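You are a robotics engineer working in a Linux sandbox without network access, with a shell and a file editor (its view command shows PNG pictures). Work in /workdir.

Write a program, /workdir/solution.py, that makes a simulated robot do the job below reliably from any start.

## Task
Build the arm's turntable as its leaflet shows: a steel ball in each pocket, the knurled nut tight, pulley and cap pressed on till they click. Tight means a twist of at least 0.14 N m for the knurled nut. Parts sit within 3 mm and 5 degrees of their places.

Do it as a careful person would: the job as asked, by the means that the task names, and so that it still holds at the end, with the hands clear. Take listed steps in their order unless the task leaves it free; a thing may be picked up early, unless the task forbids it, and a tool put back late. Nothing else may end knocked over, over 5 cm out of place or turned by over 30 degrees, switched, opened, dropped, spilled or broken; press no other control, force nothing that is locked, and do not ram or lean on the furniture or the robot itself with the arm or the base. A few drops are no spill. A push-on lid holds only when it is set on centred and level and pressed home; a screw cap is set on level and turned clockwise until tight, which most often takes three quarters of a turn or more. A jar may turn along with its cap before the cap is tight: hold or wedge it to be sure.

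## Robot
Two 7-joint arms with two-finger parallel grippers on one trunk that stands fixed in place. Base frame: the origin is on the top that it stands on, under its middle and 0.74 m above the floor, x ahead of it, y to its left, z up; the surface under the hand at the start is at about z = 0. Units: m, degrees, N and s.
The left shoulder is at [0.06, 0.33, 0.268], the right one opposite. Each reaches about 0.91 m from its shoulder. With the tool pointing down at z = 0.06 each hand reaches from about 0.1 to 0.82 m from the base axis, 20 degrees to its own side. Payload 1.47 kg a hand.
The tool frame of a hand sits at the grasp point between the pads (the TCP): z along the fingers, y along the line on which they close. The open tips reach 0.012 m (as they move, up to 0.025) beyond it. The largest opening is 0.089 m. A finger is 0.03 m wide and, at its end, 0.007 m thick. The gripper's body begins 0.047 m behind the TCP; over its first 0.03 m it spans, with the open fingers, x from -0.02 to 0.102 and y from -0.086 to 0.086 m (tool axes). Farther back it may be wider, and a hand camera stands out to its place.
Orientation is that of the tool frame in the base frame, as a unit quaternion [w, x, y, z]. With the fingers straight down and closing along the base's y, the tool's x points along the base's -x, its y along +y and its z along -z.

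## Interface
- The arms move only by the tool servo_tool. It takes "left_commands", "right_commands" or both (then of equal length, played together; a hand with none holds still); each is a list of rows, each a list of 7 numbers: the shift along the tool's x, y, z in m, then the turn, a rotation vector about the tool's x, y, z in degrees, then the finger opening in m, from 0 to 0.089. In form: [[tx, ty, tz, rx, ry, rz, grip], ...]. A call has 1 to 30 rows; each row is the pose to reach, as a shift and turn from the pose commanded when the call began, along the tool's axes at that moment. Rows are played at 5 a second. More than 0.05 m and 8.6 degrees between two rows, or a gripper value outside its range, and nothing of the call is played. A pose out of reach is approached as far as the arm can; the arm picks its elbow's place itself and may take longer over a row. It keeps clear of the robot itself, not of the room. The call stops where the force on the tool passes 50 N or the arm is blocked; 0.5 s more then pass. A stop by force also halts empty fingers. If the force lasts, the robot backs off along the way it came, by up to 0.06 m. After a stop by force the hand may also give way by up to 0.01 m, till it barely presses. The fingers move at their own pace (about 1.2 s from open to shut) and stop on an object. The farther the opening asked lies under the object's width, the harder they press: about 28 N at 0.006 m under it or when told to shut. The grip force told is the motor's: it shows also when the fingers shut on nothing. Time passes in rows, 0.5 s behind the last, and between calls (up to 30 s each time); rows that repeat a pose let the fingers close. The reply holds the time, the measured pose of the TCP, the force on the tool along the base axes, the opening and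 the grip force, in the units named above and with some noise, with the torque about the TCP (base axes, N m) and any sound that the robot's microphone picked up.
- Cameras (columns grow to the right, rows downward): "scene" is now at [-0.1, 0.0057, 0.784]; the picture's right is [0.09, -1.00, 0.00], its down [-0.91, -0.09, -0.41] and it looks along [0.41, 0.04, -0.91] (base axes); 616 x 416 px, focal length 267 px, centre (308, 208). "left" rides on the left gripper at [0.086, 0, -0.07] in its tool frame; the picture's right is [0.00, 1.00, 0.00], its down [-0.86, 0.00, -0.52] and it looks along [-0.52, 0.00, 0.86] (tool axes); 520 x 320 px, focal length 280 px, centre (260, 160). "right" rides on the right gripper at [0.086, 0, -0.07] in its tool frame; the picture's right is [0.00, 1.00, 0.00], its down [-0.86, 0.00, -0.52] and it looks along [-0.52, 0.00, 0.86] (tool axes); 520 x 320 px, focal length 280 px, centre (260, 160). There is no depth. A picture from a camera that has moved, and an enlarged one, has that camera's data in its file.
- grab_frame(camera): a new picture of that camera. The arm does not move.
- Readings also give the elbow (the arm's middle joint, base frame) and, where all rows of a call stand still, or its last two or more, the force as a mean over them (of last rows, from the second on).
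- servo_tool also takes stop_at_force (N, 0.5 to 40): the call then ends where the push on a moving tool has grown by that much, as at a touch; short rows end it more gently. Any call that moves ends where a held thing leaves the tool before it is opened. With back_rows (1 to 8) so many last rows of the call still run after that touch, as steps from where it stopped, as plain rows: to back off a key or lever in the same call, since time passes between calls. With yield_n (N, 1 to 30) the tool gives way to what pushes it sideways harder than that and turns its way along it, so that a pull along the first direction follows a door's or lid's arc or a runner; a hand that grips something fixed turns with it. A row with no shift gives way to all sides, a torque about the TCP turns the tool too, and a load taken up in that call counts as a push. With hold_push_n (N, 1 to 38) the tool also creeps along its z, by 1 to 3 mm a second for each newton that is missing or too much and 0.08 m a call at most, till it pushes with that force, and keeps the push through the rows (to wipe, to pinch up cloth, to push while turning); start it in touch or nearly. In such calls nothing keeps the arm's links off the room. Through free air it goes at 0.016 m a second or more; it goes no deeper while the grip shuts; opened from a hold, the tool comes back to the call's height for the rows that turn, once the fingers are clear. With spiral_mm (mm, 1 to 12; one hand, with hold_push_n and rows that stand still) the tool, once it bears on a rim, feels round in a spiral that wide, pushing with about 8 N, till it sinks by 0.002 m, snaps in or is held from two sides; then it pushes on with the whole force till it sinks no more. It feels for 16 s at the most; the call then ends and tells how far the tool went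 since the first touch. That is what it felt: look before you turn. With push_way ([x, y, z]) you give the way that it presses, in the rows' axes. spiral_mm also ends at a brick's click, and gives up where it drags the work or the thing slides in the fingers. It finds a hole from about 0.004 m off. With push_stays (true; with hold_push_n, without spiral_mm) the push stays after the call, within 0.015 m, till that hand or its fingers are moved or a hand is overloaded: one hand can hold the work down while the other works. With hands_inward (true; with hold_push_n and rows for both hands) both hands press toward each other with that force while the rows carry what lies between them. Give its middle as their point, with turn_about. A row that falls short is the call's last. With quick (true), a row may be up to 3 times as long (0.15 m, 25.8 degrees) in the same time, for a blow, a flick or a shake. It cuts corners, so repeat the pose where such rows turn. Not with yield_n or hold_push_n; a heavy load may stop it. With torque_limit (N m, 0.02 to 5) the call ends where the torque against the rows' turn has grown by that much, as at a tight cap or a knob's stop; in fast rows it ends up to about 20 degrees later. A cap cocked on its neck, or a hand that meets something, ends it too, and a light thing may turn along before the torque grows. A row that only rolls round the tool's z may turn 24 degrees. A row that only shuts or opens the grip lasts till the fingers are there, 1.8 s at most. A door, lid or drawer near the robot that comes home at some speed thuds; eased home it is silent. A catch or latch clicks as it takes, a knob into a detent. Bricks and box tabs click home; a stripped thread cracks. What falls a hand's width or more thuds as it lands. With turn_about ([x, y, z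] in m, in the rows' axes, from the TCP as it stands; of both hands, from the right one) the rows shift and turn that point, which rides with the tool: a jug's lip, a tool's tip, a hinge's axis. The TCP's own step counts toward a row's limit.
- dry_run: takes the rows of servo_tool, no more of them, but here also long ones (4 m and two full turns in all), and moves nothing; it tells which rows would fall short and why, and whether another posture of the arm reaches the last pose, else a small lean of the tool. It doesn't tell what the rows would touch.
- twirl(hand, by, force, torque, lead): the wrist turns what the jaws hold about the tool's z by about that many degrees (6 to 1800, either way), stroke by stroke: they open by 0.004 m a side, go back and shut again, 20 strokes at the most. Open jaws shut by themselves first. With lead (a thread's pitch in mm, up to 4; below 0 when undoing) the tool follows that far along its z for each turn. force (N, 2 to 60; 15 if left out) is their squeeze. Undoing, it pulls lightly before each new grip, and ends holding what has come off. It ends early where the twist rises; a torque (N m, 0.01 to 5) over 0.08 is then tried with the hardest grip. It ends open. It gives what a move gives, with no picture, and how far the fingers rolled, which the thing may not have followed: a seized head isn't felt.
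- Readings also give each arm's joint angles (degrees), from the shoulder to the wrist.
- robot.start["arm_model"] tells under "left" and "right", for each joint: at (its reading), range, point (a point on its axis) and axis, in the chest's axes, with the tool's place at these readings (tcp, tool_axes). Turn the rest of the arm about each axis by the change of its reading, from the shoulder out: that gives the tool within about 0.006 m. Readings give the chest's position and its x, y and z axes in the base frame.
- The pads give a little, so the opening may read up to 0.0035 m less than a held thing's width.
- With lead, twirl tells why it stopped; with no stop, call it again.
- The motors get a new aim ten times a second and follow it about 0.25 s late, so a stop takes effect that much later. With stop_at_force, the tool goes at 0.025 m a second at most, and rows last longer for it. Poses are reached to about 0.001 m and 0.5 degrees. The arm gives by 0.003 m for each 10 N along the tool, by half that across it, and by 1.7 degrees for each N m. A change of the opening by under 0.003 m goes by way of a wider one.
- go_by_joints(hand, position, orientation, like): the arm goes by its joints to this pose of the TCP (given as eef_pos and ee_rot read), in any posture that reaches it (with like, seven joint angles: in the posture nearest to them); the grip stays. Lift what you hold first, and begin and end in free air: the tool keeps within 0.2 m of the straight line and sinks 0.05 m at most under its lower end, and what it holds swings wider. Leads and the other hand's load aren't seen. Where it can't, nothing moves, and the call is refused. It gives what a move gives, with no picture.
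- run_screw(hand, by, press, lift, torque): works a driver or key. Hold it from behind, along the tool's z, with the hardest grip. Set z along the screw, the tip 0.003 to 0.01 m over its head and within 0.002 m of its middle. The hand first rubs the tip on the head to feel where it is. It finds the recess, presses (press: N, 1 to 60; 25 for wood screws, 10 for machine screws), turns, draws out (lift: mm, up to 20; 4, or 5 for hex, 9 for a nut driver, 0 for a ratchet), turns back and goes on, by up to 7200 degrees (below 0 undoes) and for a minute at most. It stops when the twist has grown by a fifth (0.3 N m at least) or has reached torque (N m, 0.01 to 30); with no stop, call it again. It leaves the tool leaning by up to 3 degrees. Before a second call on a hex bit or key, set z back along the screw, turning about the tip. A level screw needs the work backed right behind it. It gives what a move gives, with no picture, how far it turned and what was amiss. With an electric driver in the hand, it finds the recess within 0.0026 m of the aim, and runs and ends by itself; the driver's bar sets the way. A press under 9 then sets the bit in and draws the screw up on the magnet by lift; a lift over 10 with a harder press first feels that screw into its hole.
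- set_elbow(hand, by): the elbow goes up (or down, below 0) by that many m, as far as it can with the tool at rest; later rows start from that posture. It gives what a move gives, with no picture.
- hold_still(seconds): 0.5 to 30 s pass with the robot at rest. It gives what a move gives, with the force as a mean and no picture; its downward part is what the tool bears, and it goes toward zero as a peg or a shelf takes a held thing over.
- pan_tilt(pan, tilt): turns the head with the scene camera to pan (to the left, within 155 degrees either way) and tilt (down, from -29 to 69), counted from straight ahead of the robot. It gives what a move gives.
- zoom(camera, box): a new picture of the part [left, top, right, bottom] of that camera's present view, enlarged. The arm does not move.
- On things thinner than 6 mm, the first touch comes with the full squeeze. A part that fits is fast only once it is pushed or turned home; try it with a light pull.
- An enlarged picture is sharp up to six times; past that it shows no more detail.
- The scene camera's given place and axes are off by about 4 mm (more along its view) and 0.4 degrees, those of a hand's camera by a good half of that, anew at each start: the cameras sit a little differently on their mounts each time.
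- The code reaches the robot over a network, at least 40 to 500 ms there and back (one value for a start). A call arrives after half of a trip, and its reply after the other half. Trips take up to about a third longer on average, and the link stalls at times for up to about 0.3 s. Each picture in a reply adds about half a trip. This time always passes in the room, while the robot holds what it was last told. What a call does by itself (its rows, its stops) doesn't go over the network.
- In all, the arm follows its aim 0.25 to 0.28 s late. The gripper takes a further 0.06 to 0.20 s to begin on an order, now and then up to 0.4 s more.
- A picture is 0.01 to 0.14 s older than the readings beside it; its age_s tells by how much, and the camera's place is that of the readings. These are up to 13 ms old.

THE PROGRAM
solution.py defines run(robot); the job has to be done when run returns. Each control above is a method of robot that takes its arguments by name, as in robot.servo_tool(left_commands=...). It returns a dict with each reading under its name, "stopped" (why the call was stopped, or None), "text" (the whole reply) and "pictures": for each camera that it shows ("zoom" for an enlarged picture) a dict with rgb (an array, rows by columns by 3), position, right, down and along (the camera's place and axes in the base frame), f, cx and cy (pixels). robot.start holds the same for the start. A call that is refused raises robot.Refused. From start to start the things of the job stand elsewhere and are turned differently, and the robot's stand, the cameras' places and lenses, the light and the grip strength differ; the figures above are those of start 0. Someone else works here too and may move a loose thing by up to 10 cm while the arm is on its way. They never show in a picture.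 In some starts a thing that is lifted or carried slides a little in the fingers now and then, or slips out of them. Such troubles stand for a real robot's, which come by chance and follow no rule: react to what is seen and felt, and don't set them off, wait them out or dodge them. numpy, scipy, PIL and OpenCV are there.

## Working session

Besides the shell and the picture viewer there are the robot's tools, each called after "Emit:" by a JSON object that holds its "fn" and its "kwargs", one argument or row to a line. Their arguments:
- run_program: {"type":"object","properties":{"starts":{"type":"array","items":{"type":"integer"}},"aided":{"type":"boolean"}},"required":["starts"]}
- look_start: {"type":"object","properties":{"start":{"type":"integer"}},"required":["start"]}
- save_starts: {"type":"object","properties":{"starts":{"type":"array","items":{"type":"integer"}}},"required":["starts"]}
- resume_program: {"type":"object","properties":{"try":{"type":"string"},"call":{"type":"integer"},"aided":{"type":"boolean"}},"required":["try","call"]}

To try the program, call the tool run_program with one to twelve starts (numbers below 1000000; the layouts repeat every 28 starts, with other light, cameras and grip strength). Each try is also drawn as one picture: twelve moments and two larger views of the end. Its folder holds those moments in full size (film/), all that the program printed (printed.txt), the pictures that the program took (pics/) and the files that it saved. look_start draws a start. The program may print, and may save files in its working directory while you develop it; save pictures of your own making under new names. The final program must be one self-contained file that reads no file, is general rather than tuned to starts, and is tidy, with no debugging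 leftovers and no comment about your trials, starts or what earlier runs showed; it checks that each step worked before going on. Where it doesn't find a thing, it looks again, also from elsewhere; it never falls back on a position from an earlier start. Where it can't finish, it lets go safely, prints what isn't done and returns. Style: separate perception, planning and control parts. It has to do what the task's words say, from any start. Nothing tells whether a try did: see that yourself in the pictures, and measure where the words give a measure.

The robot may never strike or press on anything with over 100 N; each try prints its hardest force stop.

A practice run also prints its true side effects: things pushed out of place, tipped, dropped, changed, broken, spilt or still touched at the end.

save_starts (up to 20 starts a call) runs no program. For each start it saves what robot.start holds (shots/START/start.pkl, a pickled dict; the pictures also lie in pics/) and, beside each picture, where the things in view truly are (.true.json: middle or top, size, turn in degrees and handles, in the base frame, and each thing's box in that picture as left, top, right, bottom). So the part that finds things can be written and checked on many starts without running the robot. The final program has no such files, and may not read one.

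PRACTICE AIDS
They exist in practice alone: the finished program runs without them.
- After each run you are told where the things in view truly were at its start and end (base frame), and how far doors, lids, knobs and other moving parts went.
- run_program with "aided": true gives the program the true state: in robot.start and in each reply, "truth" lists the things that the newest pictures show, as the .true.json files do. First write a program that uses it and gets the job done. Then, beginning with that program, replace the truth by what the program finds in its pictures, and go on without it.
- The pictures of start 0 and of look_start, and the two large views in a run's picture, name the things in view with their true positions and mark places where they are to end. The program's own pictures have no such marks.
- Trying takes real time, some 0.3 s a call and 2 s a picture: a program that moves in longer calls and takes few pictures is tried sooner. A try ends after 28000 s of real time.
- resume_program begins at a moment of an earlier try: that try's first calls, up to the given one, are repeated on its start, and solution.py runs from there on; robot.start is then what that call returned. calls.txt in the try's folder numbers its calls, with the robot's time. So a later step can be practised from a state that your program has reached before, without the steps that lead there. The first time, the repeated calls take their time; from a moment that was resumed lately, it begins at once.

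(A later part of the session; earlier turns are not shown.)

```bash
cd /workdir; ls; ls dev runs | head -100; wc -l src/*.py; cat dev/tr.sh; cat dev/build.sh
```

```text
__pycache__
dev
m.png
m2.png
mont.py
pics
runs
shots
solution.py
src
start0
dev:
a1.py
a2.py
a3.py
a4.py
a5.py
a6.py
a7.py
build.sh
cal0.npy
cases.py
col.py
corner.py
data.py
drop.py
e.py
e1.py
e2.py
e3.py
e4.py
e5.py
e6.py
e_cap.py
e_loc.py
e_pk.py
e_rec.py
e_rec2.py
e_rec3.py
e_stud.py
e_stud2.py
e_w.py
ed.py
fit0.py
ins.sh
kin.py
lib.py
log.py
m.png
m0.py
m1.py
m10.py
m11.py
m12.py
m13.py
m2.py
m3.py
m4.py
m5.py
m6.py
m7.py
m8.py
m9.py
mk.sh
only.py
pk_data.py
recs.py
refused.sh
rg_data.py
show.py
spots.py
spots2.py
src_025
src_027
src_033
t_back.py
t_cls.py
t_cmp.py
t_col.py
t_det.py
t_det2.py
t_det3.py
t_dist.py
t_edges.py
t_edges2.py
t_fit.py
t_fp.py
t_held.py
t_leaf.py
t_loc.py
t_mast.py
t_nt.py
t_obl.py
t_pale.py
t_pk.py
t_pk2.py
t_pk3.py
t_pk4.py
t_pl.py
t_plan.py
t_rad.py
t_rec.py
t_refit.py
t_rg.py
t_rg2.py
t_rg3.py
t_rg4.py
t_rg5.py
t_rg6.py
t_rg7.py
t_right.py
    16 src/00_head.py
   119 src/10_geometry.py
    91 src/20_parts.py
   483 src/30_perception.py
   589 src/40_planning.py
   238 src/50_control.py
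   600 src/60_job.py
  2136 total
#!/bin/sh
# tr.sh run from to : trace between sim times
awk -v a=$2 -v b=$3 '{t=substr($1,2)+0; if(t>=a&&t<=b) print}' $(ls -d /workdir/runs/$1)/trace.txt | grep -v '\] park' | sed 's/stopped in row \([0-9]*\) ([a-z]* hand): the force on the tool changed by as much as w.*/TOUCH row \1/; s/, /,/g; s/\.0\b//g' | cut -c1-${4:-190}
#!/bin/sh
cd /workdir; cat src/*.py > solution.py
for f in "$@"; do cat dev/$f.py >> solution.py; done
python3 -m py_compile solution.py && wc -l solution.py
```

```bash
cd /workdir; cat src/50_control.py src/60_job.py
```

```text
# ---------------------------------------------------------------- control

class Mishap(Exception):
    """A step did not come off, and may be tried again."""


class Refusal(Mishap):
    """The robot would not make a move."""


class Stuck(Exception):
    """The job cannot be finished."""


def zoom_box(camera, pose, target, radius):
    """The part of a camera's picture that shows a ball of that radius round a target."""
    size = np.array(camera['rgb'].shape[1::-1])
    local = pose.local(target)
    middle = np.array([camera['cx'], camera['cy']]) + camera['f'] * local[:2] / local[2]
    half = size * np.clip(camera['f'] * radius / local[2] / size[1], 0.085, 0.5)
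    middle = np.clip(middle, half, size - half)
    return [int(round(edge)) for edge in (*(middle - half), *(middle + half))]


class Arm:
    """One arm with its gripper and camera. Its poses are in the frame that its camera has measured."""

    def __init__(self, robot, side):
        self.robot, self.side, self.readings = robot, side, robot.start
        self.kinematics = Kinematics(robot.start['arm_model'][side], np.array(robot.start['chest position']))
        self.lens = robot.start['pictures'][side]
        self.wood = None
        self.camera_error, self.frame_error, self.reading_error = Pose(np.zeros(3)), np.zeros(3), np.zeros(3)
        self.aim, self.grip_order = self.read_pose(), WIDEST
        self.holding, self.parked, self.calibrated, self.sounds, self.knocks = None, False, False, '', 0

    def call(self, control, **arguments):
        try:
            self.readings = getattr(self.robot, control)(**arguments)
        except self.robot.Refused as refusal:
            raise Refusal(f'the {self.side} arm refused: {refusal}') from refusal
        self.sounds += str(self.readings.get('heard') or '')
        self.parked = False

    def read(self, name):
        return np.array(self.readings[f'{self.side}_{name}'])

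    def read_pose(self):
        w, x, y, z = self.read('ee_rot')
        return Pose(self.read('eef_pos'), Rotation.from_quat([x, y, z, w]).as_matrix())

    @property
    def pose(self):
        return self.read_pose().shifted(-self.reading_error)

    @property
    def joints(self):
        return np.radians(self.read('joint angles'))

    @property
    def opening(self):
        return float(self.read('opening'))

    def reluctance(self):
        """The cost of using this arm rather than the other."""
        return 0.7 * self.parked + 6 * (not self.calibrated)

    def points(self):
        return self.holding.points() if self.holding else hand_points(self.opening)

    def rows(self, poses, step):
        """The commanded pose of each row of a move through poses."""
        aims = [self.aim]
        for pose in poses:
            last, goal = aims[-1], pose.shifted(self.reading_error)
            count = int(max(norm(goal.position - last.position) / step, last.turn_to(goal) / 8.3)) + 1
            aims += [last.toward(goal, k / count) for k in range(1, count + 1)]
        return aims[1:]

    def commands(self, aims):
        rows = [[*self.aim.local(aim.position), *np.degrees(to_rotvec(self.aim.axes.T @ aim.axes)), self.grip_order]
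                for aim in aims]
        return {f'{self.side}_commands': np.array(rows).tolist()}

    def reaches(self, poses):
        aims = self.rows(poses, 0.06)
        return 'fall short' not in self.robot.dry_run(**self.commands(aims[::-len(aims) // 30][::-1]))['text']

    def play(self, aims, **options):
        """Play rows, and keep track of the commanded pose that the next rows count from; tells if all went well."""
        for first in range(0, len(aims), 30):
            batch = aims[first:first + 30]
            self.call('servo_tool', **self.commands(batch), **options)
            reached = self.read_pose()
            arrived = norm(reached.position - batch[-1].position) < 0.004 and reached.turn_to(batch[-1]) < 3
            if self.readings['stopped'] or not arrived or 'hold_push_n' in options:
                self.aim = reached
                return False
            self.aim = batch[-1].toward(reached, 0.25)
        return True

    def check_stop(self):
        """After a move through what should be free air: Mishap if it was stopped, Stuck if that keeps happening."""
        if reason := self.readings['stopped']:
            self.knocks += 'left the tool' not in reason
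            if self.knocks > 2:
                raise Stuck(f'the {self.side} arm keeps meeting something')
            raise Mishap(f'the {self.side} arm was {reason}')

    def move(self, *poses, step=0.035):
        """Move through free air."""
        for _ in range(2):
            aims = self.rows(poses, step)
            if self.play(aims + aims[-1:]):
                return
            self.check_stop()
            if norm(self.pose.position - poses[-1].position) > 0.02:
                break
            poses = poses[-1:]
        raise Mishap(f'the {self.side} hand did not get there')

    def feel_to(self, pose, force, step=0.002):
        """Move until a touch; tells whether there was one."""
        return not self.play(self.rows([pose], step), stop_at_force=force)

    def way_up(self, rise):
        """A pose so much higher: straight up, or back along the fingers where the arm would meet itself."""
        above = self.pose.raised(rise)
        if guard_gap(above) > 0.005 and self.reaches([above]):
            return above
        return self.pose.backed(rise / -self.pose.axes[2, 2])

    def retreat(self, distance):
        """Draw the hand back along its fingers, or else upward, as far as the arm can."""
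        behind = self.pose.backed(distance)
        self.play(self.rows([behind if self.reaches([behind]) else self.pose.raised(distance)], 0.02))
        self.check_stop()

    def push_down(self, force, seconds=1.0, **options):
        way = self.aim.axes.T @ -UP
        self.play([self.aim] * int(5 * seconds), hold_push_n=force, push_way=way.tolist(), **options)

    def set_fingers(self, opening):
        self.grip_order = float(np.clip(opening, 0, WIDEST))
        self.call('servo_tool', **self.commands([self.aim]))

    def has(self, grip):
        """Whether the fingers stand as they would with that grip."""
        return -0.0045 < self.opening - grip.width < 0.003

    def go_by_joints(self, goal, obstacles):
        for posture in joint_route(self.kinematics, self.joints, goal, self.points(), obstacles):
            pose = self.kinematics.forward(posture)
            x, y, z, w = Rotation.from_matrix(pose.axes).as_quat().tolist()
            self.call('go_by_joints', hand=self.side, position=pose.position.tolist(), orientation=[w, x, y, z],
                      like=np.degrees(posture).tolist())
            self.aim = self.read_pose() if self.readings['stopped'] else pose
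            self.check_stop()

    def travel(self, posture, obstacles):
        """Go to a posture at a safe height: directly, or else by way of the open space before the shoulder."""
        if self.pose.position[2] < 0.125:
            self.move(self.way_up(0.135 - self.pose.position[2]))
        try:
            self.go_by_joints(posture, obstacles)
        except Refusal:
            open_space = self.kinematics.shoulder * [1, 0.6, 1] + [0.32, 0, 0.05]
            self.go_by_joints(self.kinematics.resting(open_space, posture), obstacles)
            self.go_by_joints(posture, obstacles)

    def carry(self, goals, obstacles):
        """Carry the held part to the first of some poses that it can be got to, low and straight if possible."""
        goals = [goal for goal in goals if obstacles.crowding(goal, self.points()) < 0.8]
        for goal in goals:
            for route in carrying_routes(self.kinematics, self.pose, goal, self.points(), obstacles):
                if self.reaches(route):
                    self.move(*route, step=0.02)
                    return goal
        for goal in goals:
            posture, _ = self.kinematics.posture(goal.raised(0.07), self.joints)
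            if posture is not None:
                self.travel(posture, obstacles)
                self.move(goal)
                return goal
        raise Mishap(f'the {self.side} hand cannot carry it there')

    def twirl(self, **options):
        self.call('twirl', hand=self.side, **options)
        self.aim, self.grip_order = self.read_pose(), min(self.opening, WIDEST)
        return self.readings['text']

    def best(self, choices, obstacles, approached=False):
        return best_choice(self.kinematics, self.joints, choices, obstacles, approached)

    def look(self, target=None, radius=0.0):
        """A view from the hand, enlarged on a target if one is given, with the fingers masked out."""
        if target is None or self.wood is None:
            picture = self.robot.grab_frame(camera=self.side)['pictures'][self.side]
            self.wood = commonest_chroma(picture['rgb']) if self.wood is None else self.wood
        if target is not None:
            box = zoom_box(self.lens, self.pose @ CAMERA_MOUNT, target, radius)
            picture = self.robot.zoom(camera=self.side, box=box)['pictures']['zoom']
        view = View(picture, self.wood)
        view.pose = (view.told @ self.camera_error).shifted(-self.frame_error)
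        hand = (view.told @ CAMERA_MOUNT.inverse()).shifted(-self.frame_error)
        self.reading_error = self.read('eef_pos') - hand.position
        fingers = [hand.place(list(product(*zip(low, high)))) for low, high, *_ in hand_boxes(self.opening)[:-2]]
        return view.without(fingers)

    def held_solids(self):
        return part_solids(self.holding.part, self.holding.held(self.pose), 0.003) if self.holding else []

    def solids(self):
        """The corner points of the arm's links, its gripper and its load."""
        places = [at_height(self.kinematics.shoulder, 0), *self.kinematics.joints(self.joints), self.pose.position]
        cube = 0.055 * np.array(list(product((-1, 1), repeat=3)))
        return [np.vstack([a + cube, b + cube]) for a, b in zip(places, places[1:])] + self.held_solids()


class Head:
    """The scene camera, which starts out aimed at the work."""

    def __init__(self, robot, arms):
        self.robot, self.arms, self.lens = robot, arms, robot.start['pictures']['scene']
        rows, columns = self.lens['rgb'].shape[:2]
        self.wood = commonest_chroma(self.lens['rgb'][rows // 4:3 * rows // 4, columns // 4:3 * columns // 4])
        self.pose, self.frame_error = View(self.lens, self.wood).pose, np.zeros(3)

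    def aim(self):
        return self.pose.position - self.pose.axes[:, 2] * self.pose.position[2] / self.pose.axes[2, 2]

    def look(self, target, radius):
        box = zoom_box(self.lens, self.pose, target, radius)
        view = View(self.robot.zoom(camera='scene', box=box)['pictures']['zoom'], self.wood)
        view.pose = view.told.shifted(-self.frame_error)
        return view.without([solid for arm in self.arms for solid in arm.solids()])


# ---------------------------------------------------------------- the job

PARKING = np.array([(0.30, 0.50, 0.35), (0.08, 0.70, 0.35)])   # for the left hand; mirrored for the right
CALIBRATION_VIEWS = ((60, 0, 0.21), (120, 15, 0.33), (180, -15, 0.22), (240, 0, 0.33), (300, 15, 0.21))
ALL_ROUND = ((60, 15), (120, 0), (180, 15), (240, 0), (300, 15))   # turn and pitch of each view
NEAR, WIDE = 0.04, 0.09   # how far round a place a fallen part is looked for
MOST_MISSES = 14          # so many times a part is looked for from all round in vain
MOST_CROWDING = 1.9       # up to this, a grasp is tried by touch
SQUEEZE = 0.007
BALL_RELEASE = 0.0085
NUT_TORQUE = 0.2
CLICKING = {PULLEY: 0.05, CAP: 0.0}   # with the opening at which the fingertips bear on their tops


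class Scout:
    """Moves the cameras about to find the turntable and the parts."""

    def __init__(self, robot):
        self.robot, self.arms = robot, [Arm(robot, side) for side in ('left', 'right')]
        self.head = Head(robot, self.arms)
        self.bench = Bench(self.head.aim())

    def park(self, arm):
        if arm.parked:
            return
        usual, further = PARKING * [1, np.sign(arm.kinematics.shoulder[1]), 1]
        place = usual if apart(usual, self.bench.turntable) > 0.33 else further
        arm.travel(arm.kinematics.resting(place, arm.joints), self.bench.obstacles())
        arm.parked = True

    def make_way_for(self, arm):
        for other in self.arms:
            if other is not arm:
                self.park(other)

    def view_from_above(self, target, distance, arms=None, **wishes):
        """Bring a hand's camera to face a target; tells which hand."""
        obstacles = self.bench.obstacles()
        offers = [(arm, arm.best(viewing_choices(target, distance, arm.points(), **wishes), obstacles))
                  for arm in arms or self.arms]
        offers = [(arm, choice) for arm, choice in offers if choice and choice.crowding < 0.7]
        if not offers:
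            raise Mishap('no hand can look there')
        arm, choice = min(offers, key=lambda offer: offer[1].cost + offer[0].reluctance())
        self.make_way_for(arm)
        arm.travel(choice.posture, obstacles)
        return arm

    def get_bearings(self):
        """Find the base and the backdrop, true up the cameras on the base, and take stock of the parts."""
        bench = self.bench
        self.make_way_for(None)
        bench.front = backdrop_front(self.head.look(bench.turntable, 0.6), BACKDROP_ROWS)
        seen = detect(self.head.look(bench.turntable, 0.28), bench.turntable, 0.3, [BASE])
        if seen:
            bench.turntable = seen[0].foot
        else:
            self.sweep_for_turntable()
        bench.mounted.append(BASE)
        for arm in sorted(self.arms, key=lambda arm: apart(arm.kinematics.shoulder, bench.turntable)):
            self.calibrate(arm)
        if seen and apart(seen[0].foot, bench.turntable) < 0.02:
            self.head.frame_error = seen[0].foot - bench.turntable
        self.survey()

    def sweep_for_turntable(self):
        bench, part = self.bench, self.bench.landmark()
        for place in sorted(bench.cells(0.18), key=lambda place: apart(place, bench.turntable)):
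            with suppress(Mishap):
                arm = self.view_from_above(place, 0.4, [arm for arm in self.arms if arm.holding])
                seen = detect(arm.look().without(arm.held_solids()), place + part.seat * UP, 0.2, [part])
                if seen:
                    bench.turntable = at_height(seen[0].foot, 0)
                    return
        raise Stuck('the turntable is nowhere to be seen')

    def sight_turntable(self, arm):
        """A view of the turntable and the foot that it shows; Mishap, with its new place noted, if it has moved."""
        bench, part = self.bench, self.bench.landmark()
        view, guess = arm.look(bench.seat(part), 0.08).without(arm.held_solids()), Pose(bench.seat(part))
        pose, support = fit(view, part, guess, 0.005) if arm.calibrated else fit_at_any_distance(view, part, guess)
< truncated lines 322-531 >
...pend(choice.yaw)
                bench.lost.append(thing)
                raise Mishap('it was not where it had been seen')
            bench.things, thing.score = known, expected + 0.05   # its outline shows where glare hides its colour
        thing.foot = pose.position if support > part.crisp else thing.foot
        sightings = [(view.pose.position, thing.foot)]
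        for _ in range(3):
            choice = self.stand_off(arm, thing)
            view, planned = arm.look(thing.foot, part.radius + 0.012), thing.foot
            pose, support = fit(view, part, Pose(planned), 0.007)
            if support < part.crisp:
                bench.doubt(thing)
                raise Mishap('its outline does not show where it should')
            thing.foot = pose.position
            sightings.append((view.pose.position, pose.position))
            height = height_on_tray(part, triangulate(part, sightings, planned)[2]) if tray else 0.0
            thing.foot = seen_higher(view.pose.position, thing, height)
            if norm(thing.foot - planned) < 0.0025:
                break
        return replace(choice, pose=choice.grip.hand(thing.foot, choice.yaw))

    def grasp(self, arm, thing):
        """Close the fingers on a thing; tells the yaw of the hand."""
        part = thing.part
        self.make_way_for(arm)
        thing.tried_arms.append(arm)
        choice = self.approach(arm, thing)
        thing.tried_yaws.append(choice.yaw)
        goal = choice.pose.raised(-0.0015 if part is WASHER else 0)
        if not arm.reaches([goal]):
            raise Mishap('the hand cannot come down on it that way')
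        self.bench.upset.setdefault(part, []).append(thing.foot)
        thing.examined = False
        tolerance = 0.006 if thing.stray else 0.003
        met = arm.feel_to(goal, 3) and norm(arm.pose.position - choice.pose.position) > tolerance
        if not met:
            arm.set_fingers(choice.grip.narrowest - SQUEEZE)
        grip = replace(choice.grip, width=float(np.clip(arm.opening + 0.001, choice.grip.narrowest, choice.grip.width)))
        if met or not arm.has(grip):
            if thing.stray and part is BALL:
                self.bench.doubt(thing)
            raise Mishap('the fingers met something on the way down' if met else 'the fingers did not close on it')
        grip = grip.seen_at(thing.foot, arm.pose)
        arm.holding = replace(grip, middle=grip.middle * [1, 0, 1])
        self.bench.take(thing)
        if part is not BALL and thing.axis[2] == 1:
            arm.holding = self.inspect_grip(arm) or arm.holding
        return choice.yaw

    def inspect_grip(self, arm):
        """The grip as the hand's camera shows it, or None if the part does not show as it should."""
        part, held = arm.holding.part, arm.holding.held(arm.pose)
        view = arm.look(held.place(part.height / 2 * UP), part.radius + 0.006)
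        pose, support = fit(view, part, arm.holding.held(arm.pose), 0.005)
        return arm.holding.seen_at(pose.position, arm.pose) if support > part.crisp else None

    def check_hold(self, arm):
        if not arm.has(arm.holding):
            raise Mishap('it slipped out of the fingers')

    def lift(self, arm):
        """Lift the held part clear of the other parts; tells whether it came freely."""
        part, held = arm.holding.part, arm.holding.held(arm.pose)
        lowest = arm.pose.place(arm.holding.middle)[2] - part.depth(held.axes[:, 2])
        near = apart(held.position, self.bench.turntable) < part.radius + BASE.radius and held.position[2] > 0.01
        rise = (self.bench.top() + 0.015 + 0.3 * part.radius if near else 0.035) - lowest
        return rise < 0.002 or not arm.feel_to(arm.way_up(rise), 12, step=0.004)

    def release(self, arm, rise):
        arm.set_fingers(arm.holding.width + 0.007)
        arm.holding = None
        arm.move(arm.pose.raised(rise), step=0.02)

    def plan_setting_down(self, arm):
        """A free spot for the held part, if possible one with room for an upright grip, and the pose for it."""
        part, offers = arm.holding.part, []
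        for spot in self.bench.free_spots(self.head.look(self.bench.turntable, 0.4), part, arm.pose.position):
            choice = self.plan_placing(arm, arm.holding, spot + 0.004 * UP)
            if choice and choice.crowding < 0.6:
                grasps = [self.plan_grasp(other, Thing(part, spot)) for other in self.arms]
                offers.append((min((grasp.cost for grasp in grasps if grasp), default=np.inf), spot, choice))
                if offers[-1][0] < 1.5:
                    break
        if not offers:
            raise Stuck(f'there is no room to set the {part.name} down')
        return min(offers, key=lambda offer: offer[0])[1:]

    def set_down(self, arm):
        """Put the held part on the table, to be gripped afresh."""
        part, leaning = arm.holding.part, arm.holding.lean[2] < 1
        spot, choice = self.plan_setting_down(arm)
        arm.carry([choice.pose.raised(0.026 + 0.4 * part.radius)], self.bench.obstacles())
        arm.feel_to(choice.pose.raised(-0.007), 3)
        self.check_hold(arm)
        self.bench.things.append(Thing(part, spot, stray=leaning, examined=not leaning))
        self.release(arm, 0.05)

    def plan_pocket(self, arm):
        """The empty pocket that the held ball is best put in, and the pose for that."""
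        offers = [(index, self.plan_placing(arm, arm.holding, self.bench.pocket(index) + BALL_RELEASE * UP))
                  for index in np.flatnonzero(~self.bench.filled)]
        offers = [(index, choice) for index, choice in offers if choice and choice.crowding < 1]
        if not offers:
            raise Mishap('the hand reaches no empty pocket')
        return min(offers, key=lambda offer: offer[1].cost)

    def fit_ball(self, arm):
        bench = self.bench
        for _ in range(3):
            index, choice = self.plan_pocket(arm)
            arm.carry([choice.pose.raised(0.05)], bench.obstacles())
            self.check_hold(arm)
            self.count_balls(self.follow_turntable(arm))
            goal = choice.grip.hand(bench.pocket(index) + BALL_RELEASE * UP, choice.yaw)
            if not bench.filled[index] and norm(goal.position - choice.pose.position) < 0.008:
                break
        else:
            raise Mishap('no empty pocket was found')
        arm.move(goal.raised(0.02))
        if arm.feel_to(goal, 3) and norm(arm.pose.position - goal.position) > 0.003:
            raise Mishap('the hand met something over the pocket')
        self.check_hold(arm)
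        self.release(arm, 0.085)
        bench.filled[index] = True

    def check_balls(self):
        """Look until every pocket has been seen to hold a ball."""
        seen = np.zeros(POCKETS, bool)
        for arm in self.circle_round(self.bench.seat(CAGE), product((180, 60, 300), [-15])):
            seen |= self.count_balls(self.follow_turntable(arm))
            if seen.all():
                break
        if not self.bench.filled.all():
            raise Mishap('a pocket is still empty')
        self.bench.mounted.append(BALL)

    def bring_over_spindle(self, arm):
        """Hold the part just over the spindle; tells the yaw of the hand."""
        bench, part = self.bench, arm.holding.part
        choice = self.plan_placing(arm, arm.holding, bench.seat(part))
        if choice is None or choice.crowding > 1:
            raise Mishap('this hand cannot fit it')
        clear = (bench.top() + 0.014) * UP
        over = arm.holding.hand(bench.turntable + clear, choice.yaw)
        aside = 0.14 * over.axes[:, 1] * np.sign((arm.pose.position - over.position) @ over.axes[:, 1])
        lookouts = [over.shifted(shift) for shift in (aside, -aside, aside + 0.08 * UP, -aside + 0.08 * UP)]
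        arm.carry(lookouts if part in (CAGE, PLATTER) else [over], bench.obstacles())
        self.check_hold(arm)
        self.follow_turntable(arm)
        arm.move(arm.holding.hand(bench.turntable + clear, choice.yaw), step=0.02)
        grip = self.inspect_grip(arm)
        if grip is None or norm(grip.middle - arm.holding.middle) > 0.0012:
            raise Mishap('it slid in the fingers')
        return choice.yaw

    def clicked(self):
        return any('snap' in arm.sounds for arm in self.arms)

    def lower(self, arm, yaw, height):
        """Lower the held part on the spindle towards a height, feeling for the way in if it catches."""
        part = arm.holding.part
        for catches in range(4):
            if catches:
                arm.push_down(8, spiral_mm=2)
            hand = arm.holding.hand(self.bench.turntable + (height - 0.002) * UP, yaw)
            if arm.pose.position[2] - hand.position[2] > 0.001 and not self.clicked():
                arm.feel_to(hand, 6 if part in CLICKING else 4)
            self.check_hold(arm)
            if arm.holding.held(arm.pose).position[2] < height + part.slack or self.clicked():
                return
        raise Mishap('it does not go down on the spindle')

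    def press_home(self, arm, part, yaw):
        """Press on a part's top with the fingertips till it clicks."""
        opening = CLICKING[part]
        touching = Pose(self.bench.seat(part) + (part.height + fingertip(opening)) * UP, hand_axes(yaw))
        arm.set_fingers(opening)
        arm.move(touching.raised(0.04), touching.raised(0.012), step=0.02)
        for force in (15, 25, 35):
            if not self.clicked():
                arm.feel_to(touching.raised(-0.015), force)
        arm.move(touching.raised(0.05), step=0.02)

    def screw_on(self, arm):
        """Turn the nut down the thread until the twist says that it is tight."""
        for _ in range(6):
            report = arm.twirl(by=720, lead=THREAD_PITCH_MM, torque=NUT_TORQUE)
            if 'nothing' in report:
                raise Mishap('the fingers lost it while turning')
            if 'twist' in report and arm.holding.held(arm.pose).position[2] < NUT.seat + NUT.slack:
                return
        raise Mishap('it does not get tight')

    def sits_level(self, view, part, height):
        """Whether a view shows a part level and centred on the spindle at a height."""
        pose, support = fit(view, part, Pose(at_height(self.bench.turntable, height)), 0.004)
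        return support > part.crisp and apart(pose.position, self.bench.turntable) < 0.0025

    def seat_part(self, arm, yaw):
        """Bring the held part home on the spindle, let go, and see that it sits in its place."""
        bench, part = self.bench, arm.holding.part
        look = partial(arm.look, bench.seat(part) + part.height / 2 * UP, part.radius + 0.012)
        self.lower(arm, yaw, BASE.height - 0.002 if part is NUT else part.seat)
        if part is WASHER and not self.sits_level(look(), part, max(arm.holding.held(arm.pose).position[2], part.seat)):
            raise Mishap('it has tipped in the fingers')
        if part is NUT:
            self.screw_on(arm)
        self.release(arm, max(0.05, 0.125 - part.seat))
        bench.lost.append(Thing(part, bench.turntable, stray=True))
        if part in CLICKING and not self.clicked():
            self.press_home(arm, part, yaw)
            if not self.clicked():
                raise Mishap('it did not click')
        view = look()
        if not self.sits_level(view, part, part.seat):
            raise Mishap('it does not sit in its place')
        bench.mounted.append(part)
        if part is CAGE:
            self.count_balls(view)

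    def fetch_and_fit(self, part):
        thing = self.find(part)
        if thing is None:
            self.check_balls()
        elif thing.stray:
            self.put_right(thing)
        else:
            arm = self.best_arm(thing)
            self.grasp(arm, thing)
            if not self.lift(arm):
                raise Mishap('it did not come up with the hand')
            if needs_fresh_grip(thing, arm.holding):
                self.set_down(arm)
            elif part is BALL:
                self.fit_ball(arm)
            else:
                self.seat_part(arm, self.bring_over_spindle(arm))

    def put_right(self, stray):
        """Deal with a part that has fallen: bring it home if it is on the spindle, else lay it on the table."""
        bench, part = self.bench, stray.part
        on_spindle = apart(stray.foot, bench.turntable) < 0.0005
        fast = part is not NUT and (part not in CLICKING or self.clicked())
        if on_spindle and fast and stray.foot[2] < part.seat + 0.001 and part is not CAGE:
            bench.things.remove(stray)
            bench.mounted.append(part)
            return
        arm = self.best_arm(stray)
        yaw = self.grasp(arm, stray)
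        if on_spindle:
            self.seat_part(arm, yaw)
        elif self.lift(arm):
            self.set_down(arm)
        else:
            raise Mishap('it did not come up with the hand')

    def clear_hands(self):
        """After a mishap: hands empty and clear, and whatever they held accounted for."""
        for arm in self.arms:
            if arm.parked:
                continue
            if arm.holding and arm.has(arm.holding) and not self.clicked() and self.lift(arm):
                self.set_down(arm)
                continue
            if arm.holding:
                self.bench.lost.append(Thing(arm.holding.part, arm.pose.position, stray=True))
                arm.holding = None
            arm.set_fingers(arm.opening + 0.007)
            if arm.pose.position[2] < 0.15:
                arm.retreat(0.05)

    def mount(self, part):
        """Fit all there is of a part, trying again after mishaps."""
        for arm in self.arms:
            arm.sounds = ''
        in_trouble = False
        for _ in range(4 * POCKETS if part is BALL else 16):
            try:
                if in_trouble:
                    self.clear_hands()
                self.fetch_and_fit(part)
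                in_trouble = False
            except Mishap as mishap:
                print(f'{part.name}: {mishap}')
                in_trouble = True
            if part in self.bench.mounted:
                return
        raise Stuck(f'the {part.name} could not be fitted')

    def withdraw(self):
        """Let go safely and take the hands away, as far as that can be done."""
        for step in (self.clear_hands, self.clear_hands, partial(self.make_way_for, None)):
            with suppress(Mishap, Stuck, self.robot.Refused):
                step()


def run(robot):
    builder = Builder(robot)
    try:
        builder.get_bearings()
        for part in ORDER:
            builder.mount(part)
    except (Stuck, Mishap, robot.Refused) as trouble:
        missing = ', '.join(part.name for part in ORDER if part not in builder.bench.mounted)
        print(f'Not done: {missing} ({trouble}).')
    else:
        print('The turntable is built.')
    builder.withdraw()
```

```bash
cd /workdir; sed -n 80,300p src/60_job.py
```

```text
        """A view of the turntable and the foot that it shows; Mishap, with its new place noted, if it has moved."""
        bench, part = self.bench, self.bench.landmark()
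        view, guess = arm.look(bench.seat(part), 0.08).without(arm.held_solids()), Pose(bench.seat(part))
        pose, support = fit(view, part, guess, 0.005) if arm.calibrated else fit_at_any_distance(view, part, guess)
        if support > part.crisp:
            return view, pose.position - part.seat * UP
        seen = detect(arm.look().without(arm.held_solids()), bench.seat(part), 0.14, [part])
        if seen:
            bench.turntable = at_height(seen[0].foot, 0)
        else:
            self.sweep_for_turntable()
        raise Mishap('the turntable was not where it had been')

    def calibrate(self, arm):
        """Measure how the camera sits on the hand, and the base's place, from views all round the base."""
        bench = self.bench
        for offset in (0, 20, -20):
            sightings = []
            for turn, pitch, distance in CALIBRATION_VIEWS:
                yaw = arm.kinematics.bearing(bench.turntable) + turn + offset
                with suppress(Mishap):
                    self.view_from_above(bench.turntable, distance, [arm], wished_yaw=yaw, wished_pitch=pitch)
                    sightings.append(self.sight_turntable(arm))
            if len(sightings) < 4:
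                continue
            error, foot, misfit = calibrate(*zip(*sightings))
            if misfit < 0.6:
                if not any(other.calibrated for other in self.arms) or apart(foot, bench.turntable) > 0.004:
                    bench.turntable = at_height(foot, 0)
                arm.camera_error, arm.frame_error, arm.calibrated = error, foot - bench.turntable, True
                return

    def survey(self):
        """Look over the work area with the scene camera, piece by piece."""
        self.make_way_for(None)
        for x, y in product((0.17, 0.47), (-0.3, 0.0, 0.3)):
            centre = np.array([x, self.bench.turntable[1] + y, 0.0])
            self.bench.note(self.head.look(centre, 0.19), centre, 0.16, close=False)

    def look_round(self, place, yaw=None):
        """Look at the table round a place with a hand's camera."""
        place = at_height(place, 0)
        try:
            arm = self.view_from_above(place, 0.33, wished_yaw=yaw, wished_pitch=-15)
        except Mishap:
            self.bench.looks.append(2 * (apart(self.bench.cells(), place) < 0.1))
        else:
            self.bench.note(arm.look(place, 0.16), place, 0.15, close=True)

    def circle_round(self, place, sides):
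        """Face a place from several sides with one hand's camera, pausing at each."""
        arm = min(self.arms, key=lambda arm: apart(arm.kinematics.shoulder, place) + 0.2 * arm.reluctance())
        for turn, pitch in sides:
            with suppress(Mishap):
                yaw = arm.kinematics.bearing(place) + turn
                yield self.view_from_above(place, 0.24, [arm], wished_yaw=yaw, wished_pitch=pitch)

    def follow_turntable(self, arm):
        """Look at the turntable and take in how far it has crept."""
        view, foot = self.sight_turntable(arm)
        exact = self.bench.landmark() is BASE or apart(foot, self.bench.turntable) > 0.0012
        self.bench.turntable = at_height(foot if exact else (foot + self.bench.turntable) / 2, 0)
        return view

    def look_over(self, part, place, half=NEAR):
        """Look from all round for a part that may lie anyhow near a place; tells the thing, or None."""
        if self.bench.misses.count(part) >= MOST_MISSES:
            raise Stuck(f'the {part.name} cannot be made out anywhere')
        views = [arm.look(place, half + part.radius) for arm in self.circle_round(place, ALL_ROUND)]
        found = self.bench.recognise(views, part, place, half) if len(views) > 2 else None
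        if found and half > NEAR and found.score > 0.65 and apart(found.foot, self.bench.turntable) > 0:
            return self.look_over(part, found.middle)
        if found and found.score > 0.82:
            return self.bench.adopt(found)
        self.bench.misses.append(part)
        return None

    def look_for_stray(self, part, place):
        """Look for a part that may have fallen on to the turntable or on to other things; tells whether it is there."""
        bench, middle, views = self.bench, at_height(place, 0.03), []
        if part is not BALL:
            return bool(self.look_over(part, middle, WIDE))
        tried = [yaw for thing in bench.things if thing.stray for yaw in thing.tried_yaws]
        bench.things = [thing for thing in bench.things if not thing.stray]
        for arm in self.circle_round(middle, product((180, 60, 300), [0])):
            if apart(place, bench.turntable) < 0.01:
                self.count_balls(self.follow_turntable(arm))
            views.append(arm.look(middle, WIDE + 2 * part.radius))
        seen = detect_at_any_height(views, middle, part) if len(views) > 1 else []
        found = [thing for thing in seen if bench.may_be_stray_ball(thing)]
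        bench.things += [replace(bench.settle(thing), score=1.0, tried_yaws=tried) for thing in found[:1]]
        return bool(found)

    def count_balls(self, view):
        """Take in which pockets hold a ball; tells which ones the view shows."""
        bench = self.bench
        view = view.without(part_solids(BASE, Pose(bench.turntable))[2:])
        bench.pockets = pocket_angles(view, bench.turntable, bench.pockets, bench.filled)
        verdicts = [holds_ball(view, bench.pocket(index)) for index in range(POCKETS)]
        shown = np.array([verdict is not None for verdict in verdicts])
        bench.filled = np.where(shown, np.array(verdicts, bool), bench.filled)
        return shown

    def likeliest(self, part, least, known=()):
        """The best candidate for a part other than known ones, or None; it is looked over if it may have tumbled."""
        bench = self.bench
        upset = part in bench.upset and part is not BALL
        for thing in bench.candidates(part, least - 0.15 * upset):
            if thing in known:
                continue
            if upset and not thing.examined:
                if found := self.look_over(part, thing.middle):
                    return found
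                if thing.stray:
                    bench.things.remove(thing)
                    bench.lost.append(thing)
                if thing.stray or thing.belief < 0.9:
                    thing.doubts += 2
                    continue
            return thing
        return None

    def track_down(self, fallen):
        """Look for a part where it fell: on the table, on the turntable, on other things."""
        bench, part, before = self.bench, fallen.part, list(self.bench.things)
        self.look_round(fallen.foot)
        found, distance = self.likeliest(part, 0.9, before), apart(fallen.foot, bench.turntable)
        if distance < 0.11 + part.radius and (part is BALL or not found):
            found = self.look_for_stray(part, bench.turntable) or found
        if distance > 0.08 and not found:
            self.look_for_stray(part, fallen.foot)

    def search(self, part):
        """Look ever wider for a part, pausing between looks: where it was lost, from the head, then all over."""
        bench = self.bench
        while fallen := bench.next_lead(part, only_strays=True):
            self.track_down(fallen)
        yield
        for yaw in (None, 90, 270):
            while lead := bench.next_lead(part):
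                yield self.track_down(lead) if lead.stray else self.look_round(lead.foot, yaw)
            yield self.survey()
            for doubtful in bench.candidates(part, 0.0)[:3]:
                yield self.look_round(doubtful.foot, yaw)
            for _ in range(8):
                yield self.look_round(bench.least_seen(), yaw)
            if part in bench.upset:
                yield self.look_for_stray(part, bench.turntable)
            bench.upset.setdefault(part, [])

    def find(self, part):
        """A thing of that kind, with more doubt allowed the longer the search goes on; None if no more is needed."""
        for looks, _ in enumerate(self.search(part)):
            if part is BALL and self.bench.filled.all():
                return None
            if thing := self.likeliest(part, 0.9 - 0.01 * looks):
                return thing
        raise Stuck(f'no {part.name} is to be seen')


class Builder(Scout):
    """Fetches the parts and fits them."""

    def plan_grasp(self, arm, thing):
        return arm.best(grasp_choices(thing), self.bench.obstacles(but=thing), approached=True)

    def plan_placing(self, arm, grip, foot):
        off_the_spindle = apart(foot, self.bench.turntable) > 0
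        return arm.best(placing_choices(grip, foot), self.bench.obstacles(turntable=off_the_spindle))

    def best_arm(self, thing):
        """The arm that can best take a thing, and if possible also fit it."""
        costs = {}
        for arm in self.arms:
            grasp = self.plan_grasp(arm, thing)
            if grasp and (grasp.crowding < MOST_CROWDING or not thing.stray):
                goal = thing.foot if thing.stray else self.bench.turntable + 0.1 * UP
                placing = self.plan_placing(arm, grasp.grip, goal)
                costs[arm] = (grasp.cost + (placing.cost if placing else 8) + arm.reluctance()
                              + 2 * thing.tried_arms.count(arm))
        if not costs:
            self.bench.shun(thing)
            raise Mishap('it lies out of reach')
        return min(costs, key=costs.get)

    def stand_off(self, arm, thing):
        """Bring the open fingers close over a thing, if they have room round it; tells the grasp."""
        choice = self.plan_grasp(arm, thing)
        if choice is None or choice.crowding > min(1.1 + 0.2 * len(thing.tried_arms), MOST_CROWDING):
            raise Mishap('the fingers have no room round it')
        if arm.pose.turn_to(choice.pose) > 3:
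            arm.travel(choice.posture, self.bench.obstacles())
        arm.move(choice.pose.backed(STANDOFF))
        return choice

    def approach(self, arm, thing):
        """Bring the open fingers close over a thing, looking twice on the way; tells the grasp."""
        bench, part, expected = self.bench, thing.part, min(thing.score, 0.85) - 0.05
        choice = self.plan_grasp(arm, thing)
        try:
            arm.travel(choice.posture, bench.obstacles())
        except Mishap:
            thing.tried_yaws.append(choice.yaw)
            raise
        arm.set_fingers(approach_opening(choice.grip))
        if thing.stray:
            return self.stand_off(arm, thing)
        view, known = arm.look(thing.foot, part.radius + 0.05), list(bench.things)
        bench.note(view, thing.foot, 0.065, close=True)
        tray = on_tray(view, thing)
        pose, support = fit(view, part, Pose(thing.foot), 0.006)
        if thing not in bench.things or thing.score < expected:
            if support < max(part.crisp, 0.5) or (part is BALL and tray):
                thing.tried_yaws.append(choice.yaw)
                bench.lost.append(thing)
                raise Mishap('it was not where it had been seen')
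            bench.things, thing.score = known, expected + 0.05   # its outline shows where glare hides its colour
        thing.foot = pose.position if support > part.crisp else thing.foot
        sightings = [(view.pose.position, thing.foot)]
        for _ in range(3):
            choice = self.stand_off(arm, thing)
```

```bash
cd /workdir; dev/tr.sh 040_start45 1150 1186 230 | grep -vE 'plan_grasp|studs' | head -90; cat runs/040_start45/printed.txt | head -60
```

```text
[1150s c720]   go_by r 0  [344.5,-296.7,137.2] [90,13] F [-1.1,0.3,-1.6] o 44.4 0 
[1151s c721]   servo r 4  [344.5,-282.3,66.5] [90,13] F [0.3,0.5,-1] o 44.4 0 
[1156s c723]   servo r 20 {'stop_at_force': 3} [345.4,-270.7,29.8] [90,13] F [0.1,0.1,0.5] o 44.4 0.1 
[1158s c724]   servo r 1  [345.4,-270.8,29.8] [90,13] F [0.4,-0.6,-0.7] o 33.6 26.8 
[1160s c726]   servo r 10 {'stop_at_force': 12} [345.8,-270.8,67.3] [90,13] F [-0.4,-0.7,0.2] o 33.6 27.1 
[1160s c727]   pic 224 {'camera': 'scene','box': [148,103,467,319]}
[1168s c729]   servo r 30  [412.1,100.5,42.7] [135,-70] F [0,-0.2,0.2] o 33.6 27.4 
[1169s c730]   servo r 2  [413.3,101.3,42.2] [135,-70] F [-0.9,0.1,0.8] o 33.6 27.2 
[1170s c731]   servo r 1  [413.1,101.3,43.3] [135,-70] F [-0.2,-0.8,-0.2] o 46.2 0 
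[1170s c731] clear_hands
[1171s c732]   servo r 1  [413,101.3,43.2] [135,-70] F [0.1,0.4,0] o 52.9 0 
[1172s c734]   servo r 3  [381.6,133.3,59] [135,-70] F [0.5,0.4,0.4] o 52.9 0.1 
[1172s c734] look_round 
[1172s c735]   dry right hand would fall short: row 1,2 (row 1: the arm would meet the other arm; short by 0.003 m and 0 degrees; no clear posture reaches the last pose from here; it does with the tool turned by [11,11,0] degrees 
[1173s c736]   servo r 8  [362.4,153.1,69.7] [135,-70] F [-0.1,1,0.5] o 52.9 0 right hand out of reach,approached as far as the arm can: row 2 (row 2: the arm would meet the other arm; short by 0.031 m and 0 degrees)
[1173s c736] look_for_stray knurled nut 
[1173s c736] look_over knurled nut  
[1173s c737]   dry right hand would fall short: row 1,2 (row 1: the arm would meet the other arm; short by 0.033 m and 0 degrees; no clear posture reaches the last pose from here; it does with the tool turned by [11,11,0] degrees 
[1174s c738]   servo r 7  [362.8,152.9,70] [135,-70] F [0.7,0.7,0.6] o 52.9 0.1 right hand out of reach,approached as far as the arm can: row 1 (row 1: the arm would meet the other arm; short by 0.031 m and 0 degrees)
[1174s c739]   dry right hand would fall short: row 1,2 (row 1: the arm would meet the other arm; short by 0.033 m and 0 degrees; no clear posture reaches the last pose from here; it does with the tool turned by [11,11,0] degrees 
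[1175s c740]   servo r 7  [362.8,152.9,69.9] [135,-70] F [0.1,-0.7,0] o 52.9 0 right hand out of reach,approached as far as the arm can: row 1 (row 1: the arm would meet the other arm; short by 0.031 m and 0 degrees)
[1175s c741]   dry right hand would fall short: row 1,2 (row 1: the arm would meet the other arm; short by 0.033 m and 0 degrees; no clear posture reaches the last pose from here; it does with the tool turned by [11,11,0] degrees 
[1176s c742]   servo r 7  [362.8,152.9,69.9] [135,-70] F [-0.5,0.4,-0.5] o 52.9 0 right hand out of reach,approached as far as the arm can: row 1 (row 1: the arm would meet the other arm; short by 0.031 m and 0 degrees)
[1176s c743]   dry right hand would fall short: row 1,2 (row 1: the arm would meet the other arm; short by 0.032 m and 0 degrees; no clear posture reaches the last pose from here; it does with the tool turned by [11,11,0] degrees 
[1177s c744]   servo r 7  [362.8,152.9,69.9] [135,-70] F [-0.3,0.1,0.4] o 52.9 0 right hand out of reach,approached as far as the arm can: row 1 (row 1: the arm would meet the other arm; short by 0.031 m and 0 degrees)
[1177s c745]   dry right hand would fall short: row 1,2 (row 1: the arm would meet the other arm; short by 0.033 m and 0 degrees; no clear posture reaches the last pose from here; it does with the tool turned by [11,11,0] degrees 
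[1178s c746]   servo r 7  [362.8,152.9,69.9] [135,-70] F [0.3,-0.5,0.5] o 52.9 0.1 right hand out of reach,approached as far as the arm can: row 1 (row 1: the arm would meet the other arm; short by 0.032 m and 0 degrees)
[1178s c746] survey
[1178s c747]   dry right hand would fall short: row 1,2 (row 1: the arm would meet the other arm; short by 0.032 m and 0 degrees; no clear posture reaches the last pose from here; it does with the tool turned by [11,11,0] degrees 
[1179s c748]   servo r 7  [362.8,152.9,69.9] [135,-70] F [0.7,-0.1,0.2] o 52.9 0 right hand out of reach,approached as far as the arm can: row 1 (row 1: the arm would meet the other arm; short by 0.029 m and 0 degrees)
[1179s c748] PRINT setup failed the right hand did not get there
[1179s c748] CASE knurled nut base
[1179s c748] clear_hands
[1180s c749]   servo r 1  [362.8,152.9,69.9] [135,-70] F [0.3,0.3,0] o 60.2 0.1 
[1180s c750]   dry right hand would fall short: row 1 (row 1: the arm would meet the other arm; short by 0.05 m and 0 degrees; no clear posture reaches the last pose from here; it does with the tool turned by [21,21,0] degrees abo
[1181s c751]   servo r 3  [362.7,153.1,71] [135,-70] F [0.6,0.6,-0.3] o 60.2 0.1 right hand out of reach,approached as far as the arm can: row 1 (row 1: the arm would meet the other arm; short by 0.013 m and 0 degrees)
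[1181s c751] survey
[1181s c752]   dry right hand would fall short: row 1,2 (row 1: the arm would meet the other arm; short by 0.033 m and 0 degrees; no clear posture reaches the last pose from here; it does with the tool turned by [11,11,0] degrees 
[1182s c753]   servo r 7  [362.7,153,70.8] [135,-70] F [0.6,-0.8,0.1] o 60.2 0.1 right hand out of reach,approached as far as the arm can: row 1 (row 1: the arm would meet the other arm; short by 0.031 m and 0 degrees)
[1182s c753] PRINT knurled nut the right hand did not get there
[1182s c753] clear_hands
[1183s c754]   servo r 1  [362.9,153.5,70.9] [135,-70] F [-0.4,0.8,0.2] o 66.8 0.1 
[1183s c755]   dry right hand would fall short: row 1 (row 1: the arm would meet the other arm; short by 0.05 m and 0 degrees; no clear posture reaches the last pose from here; it does with the tool turned by [21,21,0] degrees abo
[1184s c756]   servo r 3  [362.8,153.5,70.8] [135,-70] F [0,0.5,-0.5] o 66.8 0 right hand out of reach,approached as far as the arm can: row 1 (row 1: the arm would meet the other arm; short by 0.015 m and 0 degrees)
[1184s c756] survey
[1184s c757]   dry right hand would fall short: row 1,2 (row 1: the arm would meet the other arm; short by 0.032 m and 0 degrees; no clear posture reaches the last pose from here; it does with the tool turned by [11,11,0] degrees 
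[1185s c758]   servo r 7  [362.8,153.5,70.8] [135,-70] F [-0.7,0.3,0.1] o 66.8 0 right hand out of reach,approached as far as the arm can: row 1 (row 1: the arm would meet the other arm; short by 0.031 m and 0 degrees)
[1185s c758] PRINT knurled nut the right hand did not get there
[1185s c758] clear_hands
[1186s c759]   servo r 1  [362.8,153.5,70.8] [135,-70] F [-0.5,0,0.8] o 74 0 
[1186s c760]   dry right hand would fall short: row 1 (row 1: the arm would meet the other arm; short by 0.05 m and 0 degrees; no clear posture reaches the last pose from here; it does with the tool turned by [21,21,0] degrees abo
[198] knurled nut base stands [33, 0] 66
[455] encoder cap base stands [180, 180, 93, 0] 169
[543] not tumbled knurled nut
[713] spacer it lies out of reach
[758] spacer it lies out of reach
[976] spacer STUCK the spacer cannot be made out anywhere
[1136] encoder cap base stands [180, 93, 0] 110
[1179] setup failed the right hand did not get there
[1182] knurled nut the right hand did not get there
[1185] knurled nut the right hand did not get there
[1188] knurled nut the right hand did not get there
[1190] knurled nut the right hand did not get there
[1194] knurled nut the right hand did not get there
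[1196] knurled nut the right hand did not get there
[1199] knurled nut the right hand did not get there
[1201] knurled nut the right hand did not get there
[1204] knurled nut the right hand did not get there
[1204] knurled nut GAVE UP
```

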